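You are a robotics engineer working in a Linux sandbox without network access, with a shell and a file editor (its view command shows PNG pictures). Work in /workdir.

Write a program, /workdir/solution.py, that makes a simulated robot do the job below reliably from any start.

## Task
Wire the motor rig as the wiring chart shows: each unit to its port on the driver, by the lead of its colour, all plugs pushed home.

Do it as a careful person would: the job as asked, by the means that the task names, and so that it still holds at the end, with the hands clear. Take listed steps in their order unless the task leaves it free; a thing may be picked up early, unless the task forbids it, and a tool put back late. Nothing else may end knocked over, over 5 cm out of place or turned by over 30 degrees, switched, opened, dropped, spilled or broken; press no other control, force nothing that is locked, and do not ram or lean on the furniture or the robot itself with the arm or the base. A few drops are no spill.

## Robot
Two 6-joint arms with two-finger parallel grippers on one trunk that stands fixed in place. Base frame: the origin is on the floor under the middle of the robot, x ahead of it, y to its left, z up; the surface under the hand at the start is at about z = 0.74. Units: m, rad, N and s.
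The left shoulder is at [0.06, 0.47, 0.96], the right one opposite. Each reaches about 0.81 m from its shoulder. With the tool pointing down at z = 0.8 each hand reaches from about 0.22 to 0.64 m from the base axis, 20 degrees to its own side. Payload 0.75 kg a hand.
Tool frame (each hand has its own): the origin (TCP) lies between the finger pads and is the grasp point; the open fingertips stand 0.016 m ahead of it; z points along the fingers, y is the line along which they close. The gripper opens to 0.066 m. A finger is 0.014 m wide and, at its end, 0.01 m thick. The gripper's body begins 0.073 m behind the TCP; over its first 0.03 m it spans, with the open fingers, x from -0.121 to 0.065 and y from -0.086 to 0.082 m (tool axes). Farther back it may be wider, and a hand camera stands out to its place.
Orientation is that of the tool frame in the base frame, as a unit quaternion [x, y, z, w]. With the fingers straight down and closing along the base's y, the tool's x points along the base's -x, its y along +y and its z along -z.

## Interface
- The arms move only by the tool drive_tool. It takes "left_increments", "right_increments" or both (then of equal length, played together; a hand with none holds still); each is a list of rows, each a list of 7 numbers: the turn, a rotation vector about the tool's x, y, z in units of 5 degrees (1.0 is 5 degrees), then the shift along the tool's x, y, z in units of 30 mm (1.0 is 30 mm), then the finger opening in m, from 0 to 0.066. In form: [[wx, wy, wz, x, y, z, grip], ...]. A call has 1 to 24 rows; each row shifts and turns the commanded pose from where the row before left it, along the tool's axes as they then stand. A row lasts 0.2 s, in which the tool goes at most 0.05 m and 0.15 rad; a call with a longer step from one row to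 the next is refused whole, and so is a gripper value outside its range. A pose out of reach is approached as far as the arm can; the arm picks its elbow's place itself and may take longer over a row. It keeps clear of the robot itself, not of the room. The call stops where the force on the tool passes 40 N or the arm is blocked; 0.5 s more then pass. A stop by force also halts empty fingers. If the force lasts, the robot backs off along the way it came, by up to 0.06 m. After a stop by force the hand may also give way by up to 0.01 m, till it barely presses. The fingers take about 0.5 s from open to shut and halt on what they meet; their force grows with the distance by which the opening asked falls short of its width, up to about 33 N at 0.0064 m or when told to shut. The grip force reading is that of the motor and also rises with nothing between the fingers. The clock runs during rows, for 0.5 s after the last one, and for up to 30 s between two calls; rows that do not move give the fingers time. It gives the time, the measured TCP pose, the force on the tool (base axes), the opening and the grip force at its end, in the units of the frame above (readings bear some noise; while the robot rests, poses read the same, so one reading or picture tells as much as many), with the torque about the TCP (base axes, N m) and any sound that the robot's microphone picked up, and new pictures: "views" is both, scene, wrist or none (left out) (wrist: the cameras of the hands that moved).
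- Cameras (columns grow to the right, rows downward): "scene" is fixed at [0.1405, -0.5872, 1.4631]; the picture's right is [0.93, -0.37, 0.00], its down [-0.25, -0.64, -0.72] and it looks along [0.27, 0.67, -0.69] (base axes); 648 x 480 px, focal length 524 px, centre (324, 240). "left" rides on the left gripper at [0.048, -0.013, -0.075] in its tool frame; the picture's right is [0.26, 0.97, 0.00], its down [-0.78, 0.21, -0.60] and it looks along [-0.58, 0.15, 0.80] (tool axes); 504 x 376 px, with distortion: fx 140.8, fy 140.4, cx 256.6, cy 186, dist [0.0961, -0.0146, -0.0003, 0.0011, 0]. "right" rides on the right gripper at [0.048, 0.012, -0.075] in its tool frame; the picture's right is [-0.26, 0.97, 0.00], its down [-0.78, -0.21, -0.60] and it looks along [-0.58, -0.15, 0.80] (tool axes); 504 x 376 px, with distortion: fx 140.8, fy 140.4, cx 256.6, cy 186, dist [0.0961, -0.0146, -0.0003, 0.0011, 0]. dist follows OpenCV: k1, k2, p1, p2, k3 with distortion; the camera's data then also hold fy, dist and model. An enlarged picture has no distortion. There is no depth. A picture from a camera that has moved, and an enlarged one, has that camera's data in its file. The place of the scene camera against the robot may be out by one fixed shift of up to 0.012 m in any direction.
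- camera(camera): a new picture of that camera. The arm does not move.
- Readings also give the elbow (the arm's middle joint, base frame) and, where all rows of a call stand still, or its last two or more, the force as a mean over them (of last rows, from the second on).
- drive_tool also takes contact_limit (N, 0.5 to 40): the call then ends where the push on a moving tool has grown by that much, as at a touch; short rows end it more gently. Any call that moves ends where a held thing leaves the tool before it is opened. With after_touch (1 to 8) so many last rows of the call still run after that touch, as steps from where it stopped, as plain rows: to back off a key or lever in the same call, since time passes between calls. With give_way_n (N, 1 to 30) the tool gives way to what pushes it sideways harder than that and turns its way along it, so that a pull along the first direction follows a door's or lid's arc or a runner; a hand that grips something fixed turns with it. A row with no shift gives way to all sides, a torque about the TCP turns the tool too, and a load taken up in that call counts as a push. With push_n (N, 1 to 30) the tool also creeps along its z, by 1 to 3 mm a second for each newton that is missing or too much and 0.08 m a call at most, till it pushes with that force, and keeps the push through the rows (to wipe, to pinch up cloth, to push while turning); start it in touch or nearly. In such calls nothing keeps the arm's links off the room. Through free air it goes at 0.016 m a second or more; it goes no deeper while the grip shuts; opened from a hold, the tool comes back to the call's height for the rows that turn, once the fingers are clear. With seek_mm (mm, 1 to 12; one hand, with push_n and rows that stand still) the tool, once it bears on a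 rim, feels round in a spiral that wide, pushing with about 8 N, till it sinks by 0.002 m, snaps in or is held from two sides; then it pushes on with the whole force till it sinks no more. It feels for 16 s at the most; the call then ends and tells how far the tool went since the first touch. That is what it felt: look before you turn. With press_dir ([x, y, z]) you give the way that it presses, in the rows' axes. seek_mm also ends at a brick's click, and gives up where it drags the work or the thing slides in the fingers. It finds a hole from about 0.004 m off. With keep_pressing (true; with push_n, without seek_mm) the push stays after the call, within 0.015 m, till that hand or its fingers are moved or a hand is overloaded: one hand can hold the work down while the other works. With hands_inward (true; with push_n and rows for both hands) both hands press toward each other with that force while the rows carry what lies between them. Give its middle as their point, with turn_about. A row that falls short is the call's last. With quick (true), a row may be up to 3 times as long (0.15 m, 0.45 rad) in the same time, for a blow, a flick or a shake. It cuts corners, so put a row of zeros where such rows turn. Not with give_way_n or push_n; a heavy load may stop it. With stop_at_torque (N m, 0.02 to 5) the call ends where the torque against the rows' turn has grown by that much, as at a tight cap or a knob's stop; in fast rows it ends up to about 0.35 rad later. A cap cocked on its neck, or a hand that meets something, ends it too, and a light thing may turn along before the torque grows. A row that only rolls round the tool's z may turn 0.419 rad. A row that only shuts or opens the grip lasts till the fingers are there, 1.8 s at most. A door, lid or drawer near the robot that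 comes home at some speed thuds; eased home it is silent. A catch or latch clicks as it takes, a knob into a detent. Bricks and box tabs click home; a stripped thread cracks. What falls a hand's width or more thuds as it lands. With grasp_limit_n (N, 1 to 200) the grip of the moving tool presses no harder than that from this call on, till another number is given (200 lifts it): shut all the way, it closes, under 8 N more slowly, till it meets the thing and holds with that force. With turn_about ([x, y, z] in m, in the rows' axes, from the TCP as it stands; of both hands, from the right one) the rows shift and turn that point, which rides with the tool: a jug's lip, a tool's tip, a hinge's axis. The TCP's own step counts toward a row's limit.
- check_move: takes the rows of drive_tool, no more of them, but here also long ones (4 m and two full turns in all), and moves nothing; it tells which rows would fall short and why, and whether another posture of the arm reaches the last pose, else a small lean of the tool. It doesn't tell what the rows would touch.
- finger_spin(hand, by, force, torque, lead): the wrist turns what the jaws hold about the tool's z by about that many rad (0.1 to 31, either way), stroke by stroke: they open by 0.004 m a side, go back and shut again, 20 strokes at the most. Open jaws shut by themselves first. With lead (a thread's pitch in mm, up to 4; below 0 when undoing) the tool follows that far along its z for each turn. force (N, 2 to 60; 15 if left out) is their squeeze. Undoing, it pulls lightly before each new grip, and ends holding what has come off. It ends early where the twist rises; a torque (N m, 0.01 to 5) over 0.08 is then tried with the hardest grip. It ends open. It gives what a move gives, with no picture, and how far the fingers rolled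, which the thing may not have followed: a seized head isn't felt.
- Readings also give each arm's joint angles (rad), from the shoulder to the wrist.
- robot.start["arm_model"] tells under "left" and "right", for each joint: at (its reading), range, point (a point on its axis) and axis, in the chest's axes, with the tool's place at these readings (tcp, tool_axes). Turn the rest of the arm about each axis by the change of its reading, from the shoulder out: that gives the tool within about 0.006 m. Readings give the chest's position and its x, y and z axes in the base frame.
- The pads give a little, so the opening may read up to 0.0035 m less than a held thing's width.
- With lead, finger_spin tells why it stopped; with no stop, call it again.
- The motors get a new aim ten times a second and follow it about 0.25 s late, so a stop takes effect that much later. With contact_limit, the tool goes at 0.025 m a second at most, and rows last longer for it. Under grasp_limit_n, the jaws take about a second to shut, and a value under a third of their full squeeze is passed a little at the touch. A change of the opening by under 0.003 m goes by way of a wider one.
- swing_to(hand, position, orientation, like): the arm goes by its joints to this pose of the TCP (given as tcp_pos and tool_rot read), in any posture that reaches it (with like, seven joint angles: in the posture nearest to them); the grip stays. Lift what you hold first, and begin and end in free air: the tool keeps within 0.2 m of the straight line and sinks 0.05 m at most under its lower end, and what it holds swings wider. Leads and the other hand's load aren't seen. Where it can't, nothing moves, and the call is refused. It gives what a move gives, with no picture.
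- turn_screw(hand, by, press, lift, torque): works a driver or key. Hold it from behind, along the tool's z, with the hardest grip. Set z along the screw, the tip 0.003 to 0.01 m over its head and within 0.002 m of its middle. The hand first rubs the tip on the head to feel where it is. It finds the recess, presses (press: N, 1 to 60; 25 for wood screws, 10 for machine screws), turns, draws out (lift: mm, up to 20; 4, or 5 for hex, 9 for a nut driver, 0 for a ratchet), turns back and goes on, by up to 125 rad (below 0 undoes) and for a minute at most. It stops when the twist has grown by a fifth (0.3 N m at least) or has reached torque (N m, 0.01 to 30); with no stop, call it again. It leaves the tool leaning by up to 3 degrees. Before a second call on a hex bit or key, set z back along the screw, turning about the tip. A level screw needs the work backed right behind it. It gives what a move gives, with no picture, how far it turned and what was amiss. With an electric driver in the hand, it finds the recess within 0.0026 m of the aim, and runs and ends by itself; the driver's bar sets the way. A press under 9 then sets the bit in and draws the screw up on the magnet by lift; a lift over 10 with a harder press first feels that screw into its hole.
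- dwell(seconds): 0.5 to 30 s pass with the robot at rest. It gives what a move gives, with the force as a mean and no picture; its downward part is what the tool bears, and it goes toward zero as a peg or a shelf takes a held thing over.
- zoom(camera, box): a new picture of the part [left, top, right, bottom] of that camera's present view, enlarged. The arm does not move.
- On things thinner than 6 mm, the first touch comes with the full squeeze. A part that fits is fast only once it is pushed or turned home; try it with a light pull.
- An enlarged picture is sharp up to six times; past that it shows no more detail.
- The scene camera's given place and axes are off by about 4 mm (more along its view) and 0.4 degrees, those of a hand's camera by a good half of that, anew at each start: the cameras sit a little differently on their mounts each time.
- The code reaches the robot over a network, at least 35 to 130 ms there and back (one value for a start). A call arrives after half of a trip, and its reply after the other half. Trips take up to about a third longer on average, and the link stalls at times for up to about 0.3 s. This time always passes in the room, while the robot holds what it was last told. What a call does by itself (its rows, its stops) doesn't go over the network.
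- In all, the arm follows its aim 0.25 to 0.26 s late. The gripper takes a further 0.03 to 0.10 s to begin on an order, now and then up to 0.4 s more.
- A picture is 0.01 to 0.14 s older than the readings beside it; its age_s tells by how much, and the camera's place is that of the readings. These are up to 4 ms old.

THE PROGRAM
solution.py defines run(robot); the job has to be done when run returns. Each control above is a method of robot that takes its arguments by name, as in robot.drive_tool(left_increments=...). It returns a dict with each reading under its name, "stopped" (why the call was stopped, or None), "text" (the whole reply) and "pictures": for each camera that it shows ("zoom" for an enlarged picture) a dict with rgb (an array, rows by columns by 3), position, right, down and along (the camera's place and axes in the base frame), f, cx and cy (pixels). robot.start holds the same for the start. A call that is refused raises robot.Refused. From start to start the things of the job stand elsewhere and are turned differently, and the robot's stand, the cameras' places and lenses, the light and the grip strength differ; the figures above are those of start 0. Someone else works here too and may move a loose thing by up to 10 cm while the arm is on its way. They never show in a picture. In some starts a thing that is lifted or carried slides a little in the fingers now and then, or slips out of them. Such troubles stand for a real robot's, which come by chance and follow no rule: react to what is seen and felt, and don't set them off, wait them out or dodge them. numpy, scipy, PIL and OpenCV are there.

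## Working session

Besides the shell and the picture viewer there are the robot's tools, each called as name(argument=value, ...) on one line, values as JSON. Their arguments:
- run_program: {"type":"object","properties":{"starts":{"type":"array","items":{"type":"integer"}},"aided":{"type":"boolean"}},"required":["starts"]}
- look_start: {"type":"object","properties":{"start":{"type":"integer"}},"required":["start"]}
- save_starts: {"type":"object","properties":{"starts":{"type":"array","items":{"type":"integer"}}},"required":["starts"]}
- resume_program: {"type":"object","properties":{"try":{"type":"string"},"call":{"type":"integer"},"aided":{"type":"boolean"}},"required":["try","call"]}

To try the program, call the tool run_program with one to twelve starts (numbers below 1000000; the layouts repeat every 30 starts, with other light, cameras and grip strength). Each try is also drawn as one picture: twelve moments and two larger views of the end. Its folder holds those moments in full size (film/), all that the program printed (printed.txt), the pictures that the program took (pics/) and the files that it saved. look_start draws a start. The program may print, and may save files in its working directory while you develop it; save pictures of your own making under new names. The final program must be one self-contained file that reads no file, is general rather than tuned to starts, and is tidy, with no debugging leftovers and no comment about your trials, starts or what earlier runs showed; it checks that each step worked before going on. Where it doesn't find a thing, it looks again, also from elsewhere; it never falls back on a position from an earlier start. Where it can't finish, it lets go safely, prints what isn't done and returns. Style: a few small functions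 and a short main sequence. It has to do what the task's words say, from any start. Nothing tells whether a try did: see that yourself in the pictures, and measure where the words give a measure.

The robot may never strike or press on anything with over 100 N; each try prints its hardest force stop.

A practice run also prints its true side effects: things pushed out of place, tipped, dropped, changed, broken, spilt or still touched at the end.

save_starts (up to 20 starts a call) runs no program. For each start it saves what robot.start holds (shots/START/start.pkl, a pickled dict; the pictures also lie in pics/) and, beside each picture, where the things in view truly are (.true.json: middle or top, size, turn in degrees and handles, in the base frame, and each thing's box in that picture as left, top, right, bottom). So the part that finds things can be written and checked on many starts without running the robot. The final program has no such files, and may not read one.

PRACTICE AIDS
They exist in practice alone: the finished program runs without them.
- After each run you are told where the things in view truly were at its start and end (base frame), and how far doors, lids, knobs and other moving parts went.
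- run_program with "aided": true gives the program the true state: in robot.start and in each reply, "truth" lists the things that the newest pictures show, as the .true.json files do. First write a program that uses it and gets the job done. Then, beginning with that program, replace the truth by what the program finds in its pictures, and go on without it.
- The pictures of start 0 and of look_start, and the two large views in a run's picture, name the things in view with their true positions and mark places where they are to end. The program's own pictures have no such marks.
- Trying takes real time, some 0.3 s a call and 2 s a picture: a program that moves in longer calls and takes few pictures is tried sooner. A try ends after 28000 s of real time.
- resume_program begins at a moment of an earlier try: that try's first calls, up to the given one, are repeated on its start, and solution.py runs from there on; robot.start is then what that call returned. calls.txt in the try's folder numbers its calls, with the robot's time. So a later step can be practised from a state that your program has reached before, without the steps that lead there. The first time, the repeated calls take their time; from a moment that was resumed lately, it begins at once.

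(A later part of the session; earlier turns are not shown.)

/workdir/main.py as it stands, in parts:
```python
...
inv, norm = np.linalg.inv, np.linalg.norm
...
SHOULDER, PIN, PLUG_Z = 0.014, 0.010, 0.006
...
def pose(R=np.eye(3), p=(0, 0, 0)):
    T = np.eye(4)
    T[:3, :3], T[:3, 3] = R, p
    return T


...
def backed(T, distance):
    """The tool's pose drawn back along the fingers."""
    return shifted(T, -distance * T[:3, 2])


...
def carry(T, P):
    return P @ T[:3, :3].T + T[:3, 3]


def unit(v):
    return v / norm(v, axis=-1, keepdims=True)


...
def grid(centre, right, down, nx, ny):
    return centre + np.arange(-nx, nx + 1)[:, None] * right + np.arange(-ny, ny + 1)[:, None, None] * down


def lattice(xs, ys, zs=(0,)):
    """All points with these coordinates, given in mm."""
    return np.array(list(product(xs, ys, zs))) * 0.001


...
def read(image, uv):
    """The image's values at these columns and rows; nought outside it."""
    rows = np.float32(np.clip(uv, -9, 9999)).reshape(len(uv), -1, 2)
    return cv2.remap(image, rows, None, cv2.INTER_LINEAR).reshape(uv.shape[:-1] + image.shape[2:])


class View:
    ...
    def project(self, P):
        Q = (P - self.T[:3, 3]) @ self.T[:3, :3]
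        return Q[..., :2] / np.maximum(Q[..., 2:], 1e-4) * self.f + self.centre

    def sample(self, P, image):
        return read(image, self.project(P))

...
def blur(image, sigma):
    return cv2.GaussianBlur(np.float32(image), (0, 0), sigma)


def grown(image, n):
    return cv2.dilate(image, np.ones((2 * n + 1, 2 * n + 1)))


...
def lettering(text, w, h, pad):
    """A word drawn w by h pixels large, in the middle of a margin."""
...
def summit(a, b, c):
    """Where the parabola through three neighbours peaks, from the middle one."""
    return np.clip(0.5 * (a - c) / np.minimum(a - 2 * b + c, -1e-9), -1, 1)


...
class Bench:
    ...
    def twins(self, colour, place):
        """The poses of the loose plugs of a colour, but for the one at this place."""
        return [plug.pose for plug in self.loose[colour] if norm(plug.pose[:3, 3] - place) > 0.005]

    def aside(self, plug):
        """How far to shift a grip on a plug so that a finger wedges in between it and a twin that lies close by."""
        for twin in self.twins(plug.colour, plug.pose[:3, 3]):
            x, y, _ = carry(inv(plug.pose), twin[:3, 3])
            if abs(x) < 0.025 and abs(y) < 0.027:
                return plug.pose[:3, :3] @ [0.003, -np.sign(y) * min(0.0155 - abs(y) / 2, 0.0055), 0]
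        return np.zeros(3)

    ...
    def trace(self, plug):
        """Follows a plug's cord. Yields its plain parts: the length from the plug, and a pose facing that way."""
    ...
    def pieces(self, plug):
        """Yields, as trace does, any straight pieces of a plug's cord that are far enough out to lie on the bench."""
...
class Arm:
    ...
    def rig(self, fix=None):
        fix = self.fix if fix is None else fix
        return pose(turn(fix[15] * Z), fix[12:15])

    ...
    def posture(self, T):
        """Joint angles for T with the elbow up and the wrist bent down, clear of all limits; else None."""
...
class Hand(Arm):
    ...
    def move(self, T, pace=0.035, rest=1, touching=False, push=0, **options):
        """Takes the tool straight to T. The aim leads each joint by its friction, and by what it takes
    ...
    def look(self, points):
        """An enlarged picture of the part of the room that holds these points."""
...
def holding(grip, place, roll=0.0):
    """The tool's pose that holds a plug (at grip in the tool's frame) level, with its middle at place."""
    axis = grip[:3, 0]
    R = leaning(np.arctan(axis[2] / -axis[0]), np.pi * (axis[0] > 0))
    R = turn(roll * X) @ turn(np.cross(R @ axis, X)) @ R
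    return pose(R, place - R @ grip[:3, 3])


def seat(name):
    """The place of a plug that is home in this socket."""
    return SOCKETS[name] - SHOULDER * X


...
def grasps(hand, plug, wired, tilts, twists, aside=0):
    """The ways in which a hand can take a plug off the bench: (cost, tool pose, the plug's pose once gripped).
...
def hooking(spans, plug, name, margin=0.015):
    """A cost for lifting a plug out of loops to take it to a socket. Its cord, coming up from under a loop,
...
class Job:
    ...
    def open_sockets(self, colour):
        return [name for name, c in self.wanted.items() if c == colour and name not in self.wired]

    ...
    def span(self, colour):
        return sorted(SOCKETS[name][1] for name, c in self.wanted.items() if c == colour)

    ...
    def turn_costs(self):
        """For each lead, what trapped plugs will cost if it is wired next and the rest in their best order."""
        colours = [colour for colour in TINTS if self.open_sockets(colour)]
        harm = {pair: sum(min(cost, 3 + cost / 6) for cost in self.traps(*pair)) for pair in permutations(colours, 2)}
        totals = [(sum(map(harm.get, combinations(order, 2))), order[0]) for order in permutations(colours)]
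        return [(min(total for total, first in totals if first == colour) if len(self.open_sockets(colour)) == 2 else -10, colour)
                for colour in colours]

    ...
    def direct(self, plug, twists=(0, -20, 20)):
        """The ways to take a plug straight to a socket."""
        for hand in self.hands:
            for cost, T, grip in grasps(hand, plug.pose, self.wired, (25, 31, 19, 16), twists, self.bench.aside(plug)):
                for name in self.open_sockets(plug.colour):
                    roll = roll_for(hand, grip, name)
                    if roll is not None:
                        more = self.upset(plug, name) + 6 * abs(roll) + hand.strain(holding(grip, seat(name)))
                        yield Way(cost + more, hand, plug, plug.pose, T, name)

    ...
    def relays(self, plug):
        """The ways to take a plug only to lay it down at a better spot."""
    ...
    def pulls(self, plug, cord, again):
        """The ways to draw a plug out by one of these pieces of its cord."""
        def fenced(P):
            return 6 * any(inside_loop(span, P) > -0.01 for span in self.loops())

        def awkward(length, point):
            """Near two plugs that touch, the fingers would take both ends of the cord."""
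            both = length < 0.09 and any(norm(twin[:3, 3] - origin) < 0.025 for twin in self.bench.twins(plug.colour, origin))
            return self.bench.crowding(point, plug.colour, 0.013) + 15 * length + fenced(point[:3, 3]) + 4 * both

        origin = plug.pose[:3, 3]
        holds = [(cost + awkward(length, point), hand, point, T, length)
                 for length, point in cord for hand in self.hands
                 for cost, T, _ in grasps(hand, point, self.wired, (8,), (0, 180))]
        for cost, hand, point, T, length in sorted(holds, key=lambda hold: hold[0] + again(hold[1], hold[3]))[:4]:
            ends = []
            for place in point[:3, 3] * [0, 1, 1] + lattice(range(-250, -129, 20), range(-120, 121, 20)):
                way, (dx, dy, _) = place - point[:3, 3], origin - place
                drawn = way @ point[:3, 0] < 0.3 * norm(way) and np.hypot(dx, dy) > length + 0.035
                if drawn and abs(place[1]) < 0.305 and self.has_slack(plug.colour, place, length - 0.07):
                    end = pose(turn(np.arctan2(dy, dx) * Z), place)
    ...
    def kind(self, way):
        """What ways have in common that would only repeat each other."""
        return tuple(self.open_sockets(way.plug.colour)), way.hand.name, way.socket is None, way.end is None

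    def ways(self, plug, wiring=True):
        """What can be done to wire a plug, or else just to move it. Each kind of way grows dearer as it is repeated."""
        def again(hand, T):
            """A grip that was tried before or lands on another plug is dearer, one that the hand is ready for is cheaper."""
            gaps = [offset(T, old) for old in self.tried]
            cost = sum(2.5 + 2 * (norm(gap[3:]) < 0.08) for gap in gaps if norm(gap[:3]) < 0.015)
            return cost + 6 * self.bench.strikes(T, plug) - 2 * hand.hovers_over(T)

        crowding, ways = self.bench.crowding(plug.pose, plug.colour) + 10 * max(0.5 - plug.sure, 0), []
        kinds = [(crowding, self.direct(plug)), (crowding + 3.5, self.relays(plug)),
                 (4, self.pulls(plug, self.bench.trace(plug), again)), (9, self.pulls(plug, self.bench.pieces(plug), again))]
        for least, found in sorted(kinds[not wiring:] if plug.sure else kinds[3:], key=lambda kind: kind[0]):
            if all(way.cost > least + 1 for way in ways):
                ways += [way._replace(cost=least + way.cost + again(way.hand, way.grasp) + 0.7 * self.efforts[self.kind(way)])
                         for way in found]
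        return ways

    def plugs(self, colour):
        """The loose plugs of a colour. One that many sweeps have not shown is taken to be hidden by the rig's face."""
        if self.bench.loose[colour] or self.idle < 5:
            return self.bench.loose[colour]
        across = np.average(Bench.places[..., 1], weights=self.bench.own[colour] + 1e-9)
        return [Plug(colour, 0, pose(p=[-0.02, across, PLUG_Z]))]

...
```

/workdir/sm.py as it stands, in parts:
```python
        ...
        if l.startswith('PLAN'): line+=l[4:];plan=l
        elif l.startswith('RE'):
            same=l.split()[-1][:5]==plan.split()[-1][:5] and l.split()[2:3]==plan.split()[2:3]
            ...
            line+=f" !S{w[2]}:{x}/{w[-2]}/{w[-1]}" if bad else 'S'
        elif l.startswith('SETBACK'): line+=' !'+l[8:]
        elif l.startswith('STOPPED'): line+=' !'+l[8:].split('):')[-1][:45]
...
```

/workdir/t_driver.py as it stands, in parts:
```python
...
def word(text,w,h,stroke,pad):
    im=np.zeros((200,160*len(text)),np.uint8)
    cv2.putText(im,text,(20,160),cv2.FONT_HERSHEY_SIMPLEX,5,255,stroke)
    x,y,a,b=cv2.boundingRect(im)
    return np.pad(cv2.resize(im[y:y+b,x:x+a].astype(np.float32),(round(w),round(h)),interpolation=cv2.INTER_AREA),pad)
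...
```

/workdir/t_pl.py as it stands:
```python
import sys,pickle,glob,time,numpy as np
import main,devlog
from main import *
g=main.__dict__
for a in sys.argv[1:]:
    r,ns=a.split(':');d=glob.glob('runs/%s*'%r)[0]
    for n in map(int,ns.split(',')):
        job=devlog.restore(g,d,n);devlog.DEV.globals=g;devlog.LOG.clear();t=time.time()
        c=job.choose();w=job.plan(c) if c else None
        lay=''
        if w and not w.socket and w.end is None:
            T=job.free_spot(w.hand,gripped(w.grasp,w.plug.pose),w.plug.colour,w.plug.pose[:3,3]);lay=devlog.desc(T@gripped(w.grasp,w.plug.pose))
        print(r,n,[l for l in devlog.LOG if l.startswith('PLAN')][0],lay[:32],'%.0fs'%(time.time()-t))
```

View /workdir/runs/026_start131/film.png

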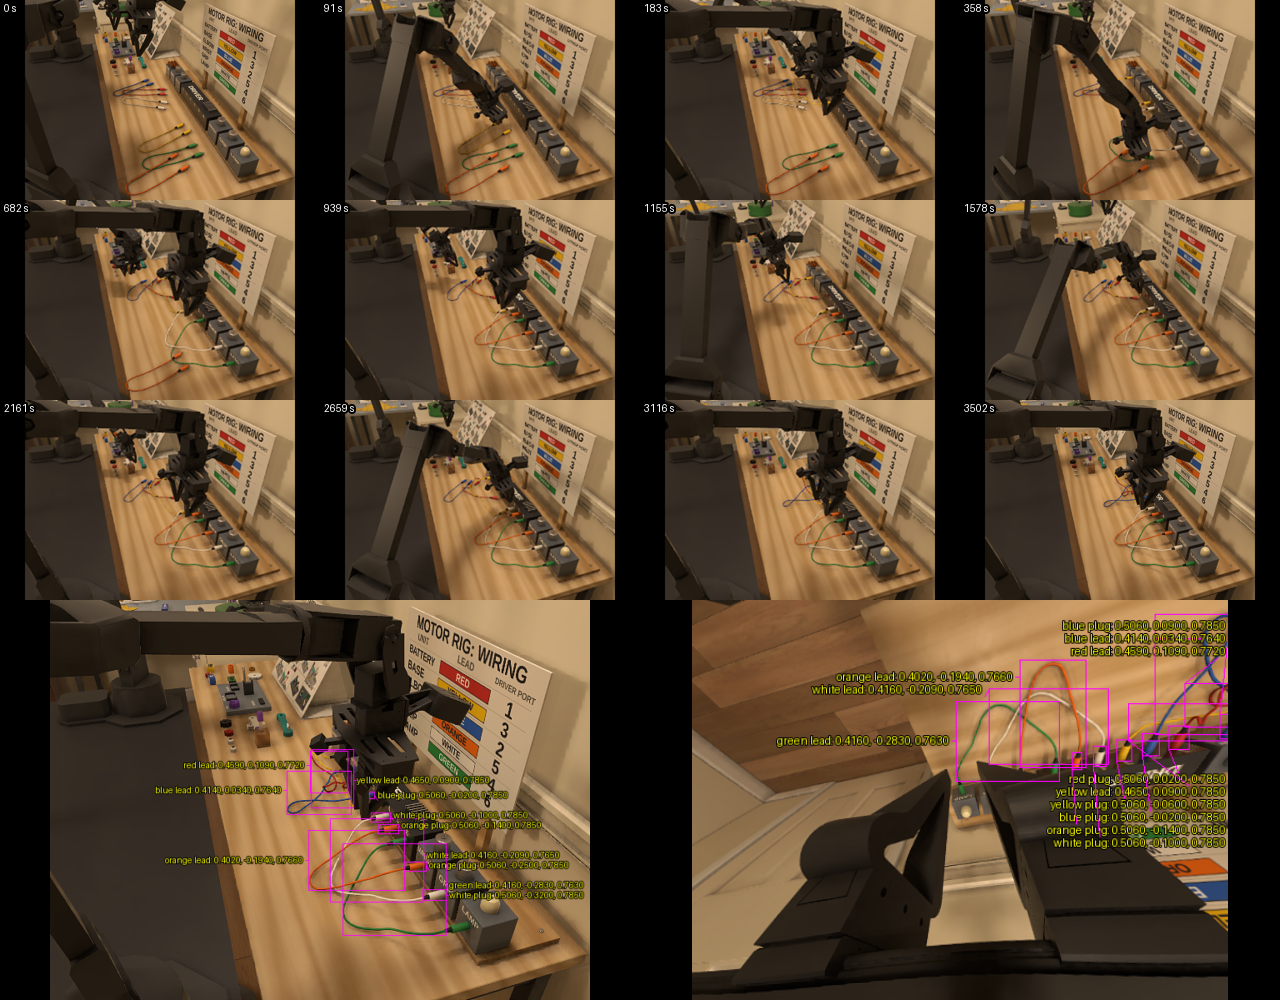

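```bash
cd /workdir && sed -i "s/elif l.startswith('RE'):/elif l.startswith('RE '):/; s/        elif l.startswith('SETBACK')/        elif l.startswith('START OVER'): line+=' !'+l\n&/" sm.py && python3 sm.py 025 all | cut -c1-200;  python3 sm.py 026 all | cut -c1-220; sed -n 815,850p runs/026_start131/log.txt | grep -v spot | cut -c1-170; ls runs/026_start131 runs/022_start131 runs/024*
```

```text
##### 025_start71 ['call 782 real 446 cpu 101 MB 196']  wired 12
531 9.5 r white (-188,17,-8) s0.85 c4.1 t25 -> GRIP !something is under the fingers
541 9.1 r white (-183,19,-7) s0.86 c3.8 t8 -> pull(-228,25,-7)(-251,-57,48) o0.0036
558 9.6 r white (-216,-32,37) s0.84 c4.9 t25 -> GRIP LS
594 1.9 r white (-196,-71,99) s0.87 c0.2 H4 t25 -> 4 LS
629S !SBASE:-17.7/0.99/1S !SELBOW:-23.4/0.99/1SS !S2:-17.6/0.99/1SSSSSSSS
729SSSSSSSSSSSS
##### 026_start131 ['call 2488 real 1117 cpu 188 MB 204']  0.5241 -0.075 wired 12
 !SBATTERY:-16.7/0.44/0 !SBASE:-16.1/0.99/1S !SELBOW:-20.5/0.48/0 !S1:-18.2/0.39/0 !S2:-15.8/0.46/0 !S3:-19.5/0.45/0SSSSSS
1899 4.8 r yellow (-34,15,19) s0.70 c7.3 t8 -> pull(-76,15,-45)(-151,14,0) o0.0029
1915 -1.7 r yellow (-111,28,29) s0.87 c0.0 t25 -> 3 LSS
1966 -0.6 l blue (-100,285,57) s0.98 c0.8 t25 -> ELBOW LS
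2003 0.7 l blue (-123,315,49) s0.88 c0.4 t31 -> 2 LS
2040 3.9 l red (-80,267,-108) s0.97 c4.1 t16 -> BATTERY !the red plug is not seen in the fingers
2055 11.7 l red (-86,257,-109) s0.89 c9.2 t8 -> pull(-138,209,96)(-211,209,21) | 5.0 l red (-86,257,-109) s0.86 c0.5 t25 -> relay(-87,253,71) | 7.8 l red (-84,258,-109) s0.64 c5.4 t8 -> pull(-74,299,-34)(-171,258,-0) o0.
2080 0.0 l red (-122,247,-80) s0.66 c1.3 t25 -> BATTERY LS
2124 none
2134 18.8 l red (-18,114,-46) s0.46 c13.4 t25 -> relay(-22,115,-15) !another lead lies over the red plug
2159 none
2169 noneSSS !S1:-16.9/0.47/0.05SSSSSSSS
2232 none
2242 none
2252 none
2262 none !START OVER BATTERY !pop lay [-190.0, 180.0, 7.0] yaw -0.1 !SBATTERY:-17.1/0.48/0SSSSSSSSSS
2340 -0.7 l red (-174,254,114) s0.97 c0.6 t25 -> BATTERY LS
2375 3.7 l red (-183,181,112) s0.29 c3.0 t25 -> 1 !the red plug does not go into socket 1 lay [-160.0, 220.0, 7.0] yaw 0.3 !S1:-17.4/0.51/0
2399 3.2 l red (-163,222,16) s0.61 c3.6 t31 -> 1 LS
2435SSSSSSSSSSSS
    register 3 [0, 3, 3] 6.2 moved [0.0, 0.4, 0.1] [0.1, -0.0, 0.0] chi 0.5
== call 2262 t 3219 real 830 cpu 144 wired BATTERY BASE ELBOW 2 3 4 5 6 WRIST GRIP LAMP
  known 
  turns r-10.0
PLAN none
START OVER BATTERY
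    move r [20.5, -41.0, 78.7] to [-160.0, -262.0, 270.0] left [-0.2, 0.4, 0.8] [-0.1, -0.4, -0.0] F [-3.2, -1.4, -2.0]
    move l [131.0, -109.7, -166.2] to [-30.2, 310.0, 103.0] left [-0.9, 1.3, -0.1] [-0.0, 0.1, -0.0] F [-3.5, 2.8, 1.8]
    look 2265 look_at_face 497
    register 0 [0, 0, 1] 6.4 moved [0.0, 0.0, 0.0] [0.0, 0.0, 0.0] chi 0
    look 2266 look_at_face 402
    register 1 [0, 1, 3] 6.4 moved [-0.0, 0.1, -0.3] [-0.0, 0.0, 0.1] chi 0.4
    move l [0.2, 1.2, -26.3] to [-29.2, 310.0, 76.6] left [-0.7, 1.2, -0.4] [-0.1, 0.1, 0.1] F [1.7, -0.1, 1.9]
    move l [5.2, 1.2, -13.1] to [-23.3, 310.0, 63.9] left [0.9, -0.3, 0.5] [0.0, -0.1, 0.2] F [-4.2, 1.6, 1.4]
    move l [6.0, -0.3, -10.3] to [-18.2, 310.0, 53.0] left [-0.3, 0.4, -0.4] [0.0, -0.1, 0.2] F [-4.6, 2.3, 2.0]
  shut 0.0115 0.2 [-8.8, 3.5, 4.5]
    look 2271 in_hand 705
  in hand 0.0115 [0.4, -0.1, 11.3] [-0.1, 22.6] 0.75
    TEXT heard: pop
    move l [-30.0, 0.0, 0.0] to [-47.4, 309.7, 53.2] left [8.5, 0.4, 9.9] [-1.0, -1.1, 0.3] F [5.1, -2.5, -2.4]
    move l [0.0, 0.0, 150.0] to [-56.0, 309.2, 193.3] left [0.3, -0.5, 5.7] [-0.6, -0.4, 0.5] F [0.3, 0.0, -4.0]
    move l [-93.7, 9.4, 212.5] to [-150.0, 319.2, 400.0] left [1.6, -1.3, 1.8] [-0.3, 0.1, 0.4] F [-0.1, 0.1, -2.7]
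    move l [1.6, -201.3, -278.2] to [-150.0, 119.2, 120.0] left [-2.7, -1.4, 0.6] [-0.3, 0.2, -0.0] F [-3.0, 4.7, 1.4]
  lay aside [-190.0, 180.0, 7.0] yaw -0.1 pitch 0.0
    move l [-46.7, 59.6, -31.8] to [-193.9, 180.1, 87.6] left [-0.1, -1.0, 4.2] [-0.6, -0.0, 0.1] F [3.2, -4.2, -2.4]
    move l [-0.1, -1.0, -53.8] to [-193.9, 180.1, 29.6] left [-0.9, 1.3, -3.4] [0.0, 0.4, 0.2] F [-0.1, -1.1, 2.2]
    move l [-0.9, 1.3, -15.4] to [-193.9, 180.1, 17.6] left [-0.6, 1.7, -1.8] [0.4, 0.2, 0.2] F [0.6, -0.9, 2.5]
    move l [-8.0, 0.0, 45.0] to [-201.0, 179.8, 63.3] left [-1.0, -1.0, 2.8] [-0.2, -0.1, -0.8] F [2.4, -4.1, -2.9]
    move l [0.0, 0.0, 59.5] to [-200.0, 180.8, 120.0] left [-0.4, -0.3, 0.6] [0.3, -0.2, 0.1] F [-0.3, -0.2, -3.4]
    move l [169.4, 128.9, -16.4] to [-30.2, 310.0, 103.0] left [-0.4, 2.1, -0.0] [0.8, -0.3, -0.2] F [-3.2, 1.6, 1.1]
    look 2284 look_at_face 499
    register 1 [1, 0, 2] 5 moved [-0.1, 0.2, 0.2] [0.1, 0.0, -0.0] chi 0.5
    look 2285 look_at_face 406
    register 2 [1, 1, 4] 5 moved [-0.1, -0.0, 0.1] [0.0, -0.0, -0.1] chi 0.4
    look 2286 standing_out 629
  seated red BATTERY [-17.1, 309.5, 43.6] yaw 1.7 pitch 1.6 0.48 0
runs/022_start131:
calls.txt
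film
film.png
pics
printed.txt
solution.py

runs/026_start131:
calls.txt
film
film.png
log.txt
moves.pkl
pics
points.pkl
printed.txt
solution.py
views.pklls: cannot access 'runs/024*': No such file or directory
```

```bash
cd /workdir; python3 build.py final && python3 lint.py; awk 'length>120 {print NR": "$0}' solution.py; cat build.py
```

```text
unused top ['run']
unused attr set()
1500 lines; longest [128, 128, 129, 130, 131] over 120: 22
54: # the tool's X, Z and tilt in degrees for looks at the bench: all over, at its near edge, from above, and under the plugs
157:         maps["white"] *= np.clip(5 * light[..., 1] - 2.5, 0, 1) * (1 - grown(maps["blue"], 2))  # blue on wood blurs to white
212:     di, dj = (summit(*line[k - 1:k + 2]) if 0 < k < len(line) - 1 else 0 for line, k in ((score[j], i), (score[:, i], j)))
285:         patch = blur(view.sample(grid(middle + 0.001 * y * Y, -0.001 * Y, -0.001 * Z, width // 2, height // 2 + 14), grey), 1)
287:             marks = (lettering(word.upper(), stretch * height * len(word), height, 2) for stretch in np.arange(0.6, 1.2, 0.03))
343:         return np.array([cv2.pointPolygonTest(hull, uv, True) for uv in view.project(carry(T, points)).tolist()]) * grain
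532:             parent, bend = np.repeat(np.arange(len(paths)), 9), np.resize([-6, -4, -2, -1, 0, 1, 2, 4, 6], 9 * len(paths))
784:         return (self.rig() @ backed(T, 0.11))[0, 3] > 0.25 and all(self.posture(P) is not None for P in (T, backed(T, 0.085)))
812:     return np.vstack(fingers + [lattice((-26, 0, 26), (-86, -65, -45, 45, 65, 86), [-73]), lattice((-38, 38), (-30, 30), [-73]),
813:                                 lattice((40, 65), (-27, 27), (-60, -85)), lattice((-121, -100, -80), (-25, 0, 25), (-90, -135))])
925:         rays = P + np.arange(0, 0.025, 0.004)[:, None, None] * unit(carry(inv(tool), view.T[:3, 3]) - P) - held[1, 3] * Y
1033:         hand.move(holding(hand.held, seat(name) + min(depth + 0.004 - PIN, 0.002) * X, roll), 0.002, touching=True, push=force)
1138:         view = hand.look(y * Y + np.r_[lattice([1000 * x - 130 + 2 * tilt], (-140, 140)), lattice([0], (-170, 170), [70])])
1158:         return min(([hooking([self.span(colour)], plug.pose, name, 0.022) for plug, name in zip(self.bench.loose[other], names)]
1166:         return [(min(total for total, first in totals if first == colour) if len(self.open_sockets(colour)) == 2 else -10, colour)
1224:             found = grasps(hand, plug.pose, self.wired, (25, 12, 0), (0, -30, 30, 150, 180, 210), self.bench.aside(plug))
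1236:             both = length < 0.09 and any(norm(twin[:3, 3] - origin) < 0.025 for twin in self.bench.twins(plug.colour, origin))
1267:             """A grip that was tried before or lands on another plug is dearer, one that the hand is ready for is cheaper."""
1274:                  (4, self.pulls(plug, self.bench.trace(plug), again)), (9, self.pulls(plug, self.bench.pieces(plug), again))]
1277:                 ways += [way._replace(cost=least + way.cost + again(way.hand, way.grasp) + 0.7 * self.efforts[self.kind(way)])
1292:             cost = base + min((way.cost for plug in self.plugs(colour) if base < least for way in self.ways(plug)), default=np.inf)
1383:         return self.idle > 4 or sum(n for kind, n in self.efforts.items() if kind[0] == tuple(self.open_sockets(colour))) > 8
import sys
s=open('/workdir/main.py').read()
if len(sys.argv)>1 and sys.argv[1]=='final':
    s=''.join(l for l in s.splitlines(True) if not l.rstrip().endswith('#D')).replace('#F ','')
else:
    s=s.replace('from devlog import',"import sys; sys.path.insert(0,'/workdir')\nfrom devlog import")
open('/workdir/solution.py','w').write(s)
```

```bash
cd /workdir && python3 t_pl.py 023_start71:32,531 023_start77:501 023_start75:605 023_start74:32 > /tmp/before.txt; cat > p7.py <<'E'
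s=open('main.py').read()
def rep(a,b):
    global s
    assert s.count(a)==1,(s.count(a),a)
    s=s.replace(a,b)
rep("# the tool's X, Z and tilt in degrees for looks at the bench: all over, at its near edge, from above, and under the plugs",
    "# the tool's X, Z and tilt in degrees for looks at the bench: all over, at its near edge, from above, under the plugs")
rep('''        maps["white"] *= np.clip(5 * light[..., 1] - 2.5, 0, 1) * (1 - grown(maps["blue"], 2))  # blue on wood blurs to white
''','''        maps["white"] *= np.clip(5 * light[..., 1] - 2.5, 0, 1)
        maps["white"] *= 1 - grown(maps["blue"], 2)  # blue on wood blurs to white
''')
rep('''    di, dj = (summit(*line[k - 1:k + 2]) if 0 < k < len(line) - 1 else 0 for line, k in ((score[j], i), (score[:, i], j)))
''','''    di, dj = (summit(*line[k - 1:k + 2]) if 0 < k < len(line) - 1 else 0
              for line, k in ((score[j], i), (score[:, i], j)))
''')
rep('''        patch = blur(view.sample(grid(middle + 0.001 * y * Y, -0.001 * Y, -0.001 * Z, width // 2, height // 2 + 14), grey), 1)
''','''        cell = grid(middle + 0.001 * y * Y, -0.001 * Y, -0.001 * Z, width // 2, height // 2 + 14)
        patch = blur(view.sample(cell, grey), 1)
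''')
rep('''            marks = (lettering(word.upper(), stretch * height * len(word), height, 2) for stretch in np.arange(0.6, 1.2, 0.03))
''','''            marks = (lettering(word.upper(), w, height, 2) for w in np.arange(0.6, 1.2, 0.03) * height * len(word))
''')
rep('''        return np.array([cv2.pointPolygonTest(hull, uv, True) for uv in view.project(carry(T, points)).tolist()]) * grain
''','''        pixels = view.project(carry(T, points)).tolist()
        return np.array([cv2.pointPolygonTest(hull, uv, True) for uv in pixels]) * grain
''')
rep('''            parent, bend = np.repeat(np.arange(len(paths)), 9), np.resize([-6, -4, -2, -1, 0, 1, 2, 4, 6], 9 * len(paths))
''','''            parent = np.repeat(np.arange(len(paths)), 9)
            bend = np.resize([-6, -4, -2, -1, 0, 1, 2, 4, 6], len(parent))
''')
rep('''        return (self.rig() @ backed(T, 0.11))[0, 3] > 0.25 and all(self.posture(P) is not None for P in (T, backed(T, 0.085)))
''','''        clear = (self.rig() @ backed(T, 0.11))[0, 3] > 0.25
        return clear and all(self.posture(P) is not None for P in (T, backed(T, 0.085)))
''')
rep('''    return np.vstack(fingers + [lattice((-26, 0, 26), (-86, -65, -45, 45, 65, 86), [-73]), lattice((-38, 38), (-30, 30), [-73]),
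                                lattice((40, 65), (-27, 27), (-60, -85)), lattice((-121, -100, -80), (-25, 0, 25), (-90, -135))])
''','''    rail = [lattice((-26, 0, 26), (-86, -65, -45, 45, 65, 86), [-73]), lattice((-38, 38), (-30, 30), [-73])]
    cameras = [lattice((40, 65), (-27, 27), (-60, -85)), lattice((-121, -100, -80), (-25, 0, 25), (-90, -135))]
    return np.vstack(fingers + rail + cameras)
''')
rep('''        rays = P + np.arange(0, 0.025, 0.004)[:, None, None] * unit(carry(inv(tool), view.T[:3, 3]) - P) - held[1, 3] * Y
''','''        to_camera = unit(carry(inv(tool), view.T[:3, 3]) - P)
        rays = P + np.arange(0, 0.025, 0.004)[:, None, None] * to_camera - held[1, 3] * Y
''')
rep('''        hand.move(holding(hand.held, seat(name) + min(depth + 0.004 - PIN, 0.002) * X, roll), 0.002, touching=True, push=force)
''','''        deeper = holding(hand.held, seat(name) + min(depth + 0.004 - PIN, 0.002) * X, roll)
        hand.move(deeper, 0.002, touching=True, push=force)
''')
rep('''        view = hand.look(y * Y + np.r_[lattice([1000 * x - 130 + 2 * tilt], (-140, 140)), lattice([0], (-170, 170), [70])])
''','''        near, far = lattice([1000 * x - 130 + 2 * tilt], (-140, 140)), lattice([0], (-170, 170), [70])
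        view = hand.look(y * Y + np.r_[near, far])
''')
rep('''        return min(([hooking([self.span(colour)], plug.pose, name, 0.022) for plug, name in zip(self.bench.loose[other], names)]
''','''        spans, plugs = [self.span(colour)], self.bench.loose[other]
        return min(([hooking(spans, plug.pose, name, 0.022) for plug, name in zip(plugs, names)]
''')
rep('''        """For each lead, what trapped plugs will cost if it is wired next and the rest in their best order."""
''','''        """For each lead, what trapped plugs will cost if it is wired next and the rest in their best order.
        A lead that is half wired comes first."""
''')
rep('''        return [(min(total for total, first in totals if first == colour) if len(self.open_sockets(colour)) == 2 else -10, colour)
                for colour in colours]
''','''        best = {first: total for total, first in sorted(totals, reverse=True)}
        return [(best[colour] if len(self.open_sockets(colour)) == 2 else -10, colour) for colour in colours]
''')
rep('''        totals = [(sum(map(harm.get, combinations(order, 2))), order[0]) for order in permutations(colours)]
''','''        totals = [(sum(map(harm.get, combinations(order, 2))), order[0]) for order in permutations(colours)]
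''')
rep('''        for hand in self.hands:
            found = grasps(hand, plug.pose, self.wired, (25, 12, 0), (0, -30, 30, 150, 180, 210), self.bench.aside(plug))
''','''        aside = self.bench.aside(plug)
        for hand in self.hands:
            found = grasps(hand, plug.pose, self.wired, (25, 12, 0), (0, -30, 30, 150, 180, 210), aside)
''')
rep('''            both = length < 0.09 and any(norm(twin[:3, 3] - origin) < 0.025 for twin in self.bench.twins(plug.colour, origin))
''','''            both = touching and length < 0.09
''')
rep('''        origin = plug.pose[:3, 3]
''','''        origin = plug.pose[:3, 3]
        touching = any(norm(twin[:3, 3] - origin) < 0.025 for twin in self.bench.twins(plug.colour, origin))
''')
rep('''"""A grip that was tried before or lands on another plug is dearer, one that the hand is ready for is cheaper."""''',
    '''"""A grip is dearer if it was tried before or lands on another plug, cheaper if the hand is ready for it."""''')
rep('''        kinds = [(crowding, self.direct(plug)), (crowding + 3.5, self.relays(plug)),
                 (4, self.pulls(plug, self.bench.trace(plug), again)), (9, self.pulls(plug, self.bench.pieces(plug), again))]
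''','''        kinds = [(crowding, self.direct(plug)),
                 (crowding + 3.5, self.relays(plug)),
                 (4, self.pulls(plug, self.bench.trace(plug), again)),
                 (9, self.pulls(plug, self.bench.pieces(plug), again))]
''')
rep('''                ways += [way._replace(cost=least + way.cost + again(way.hand, way.grasp) + 0.7 * self.efforts[self.kind(way)])
                         for way in found]
''','''                for way in found:
                    more = least + again(way.hand, way.grasp) + 0.7 * self.efforts[self.kind(way)]
                    ways.append(way._replace(cost=way.cost + more))
''')
rep('''            cost = base + min((way.cost for plug in self.plugs(colour) if base < least for way in self.ways(plug)), default=np.inf)
            if cost < least:
''','''            if base >= least:
                break
            cost = base + min((way.cost for plug in self.plugs(colour) for way in self.ways(plug)), default=np.inf)
            if cost < least:
''')
rep('''        return self.idle > 4 or sum(n for kind, n in self.efforts.items() if kind[0] == tuple(self.open_sockets(colour))) > 8
''','''        efforts = sum(n for kind, n in self.efforts.items() if kind[0] == tuple(self.open_sockets(colour)))
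        return self.idle > 4 or efforts > 8
''')
open('main.py','w').write(s)
E
python3 p7.py && python3 t_pl.py 023_start71:32,531 023_start77:501 023_start75:605 023_start74:32 > /tmp/after.txt; paste -d'\n' /tmp/before.txt /tmp/after.txt; python3 build.py final && python3 lint.py; awk 'length>120 {print NR": "$0}' solution.py; grep -n "log(\|DEV\|#D\|#F\|open(" solution.py
```

```text
023_start71 32 PLAN 5.5 l white<r (-85,106,-33) s0.84 c2.0 t25 -> relay(-89,108,-33) [-190.0, 160.0, 7.0] yaw 25.0 pi 6s
023_start71 32 PLAN 5.5 l white<r (-85,106,-33) s0.84 c2.0 t25 -> relay(-89,108,-33) [-190.0, 160.0, 7.0] yaw 25.0 pi 5s
023_start71 531 PLAN 9.9 r white (-191,33,25) s0.64 c2.4 t25 -> GRIP  13s
023_start71 531 PLAN 9.9 r white (-191,33,25) s0.64 c2.4 t25 -> GRIP  13s
023_start77 501 PLAN 11.9 r red (-214,43,54) s0.83 c8.9 t8 -> pull(-270,-31,-131)(-250,-110,-103)  10s
023_start77 501 PLAN 11.9 r red (-214,43,54) s0.83 c8.9 t8 -> pull(-270,-31,-131)(-250,-110,-103)  10s
023_start75 605 PLAN 16.2 r yellow (-133,-44,160) s0.94 c6.0 H17 t8 -> pull(-147,-37,-36)(-171,23,-60)  3s
023_start75 605 PLAN 16.2 r yellow (-133,-44,160) s0.94 c6.0 H17 t8 -> pull(-147,-37,-36)(-171,23,-60)  3s
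023_start74 32 PLAN 5.1 l blue<r (-72,298,16) s0.66 c1.6 t25 -> relay(-76,297,16) [-190.0, 280.0, 7.0] yaw 0.0 pit 4s
023_start74 32 PLAN 5.1 l blue<r (-72,298,16) s0.66 c1.6 t25 -> relay(-76,297,16) [-190.0, 280.0, 7.0] yaw 0.0 pit 4s
unused top ['run']
unused attr set()
1520 lines; longest [120, 120, 120, 120, 120] over 120: 0
43:# log(red / green) and log(blue / green) against the bench's wood: at the palest, at the deepest, and the leeway
151:        tint, maps = np.log(light[..., ::2] / light[..., 1:2]), {}
247:            score *= likeness(blur(view.sample(area, np.log(red / blue)), 0.8), mark, 0.03) > 0.5
312:        return [np.log(light[..., 2]), 2.5 * np.log(light[..., 2] / light[..., 0])]
```

```bash
cd /workdir && cp main.py main_027.py && cp solution.py final_027.py
```

```text
(no output)
```

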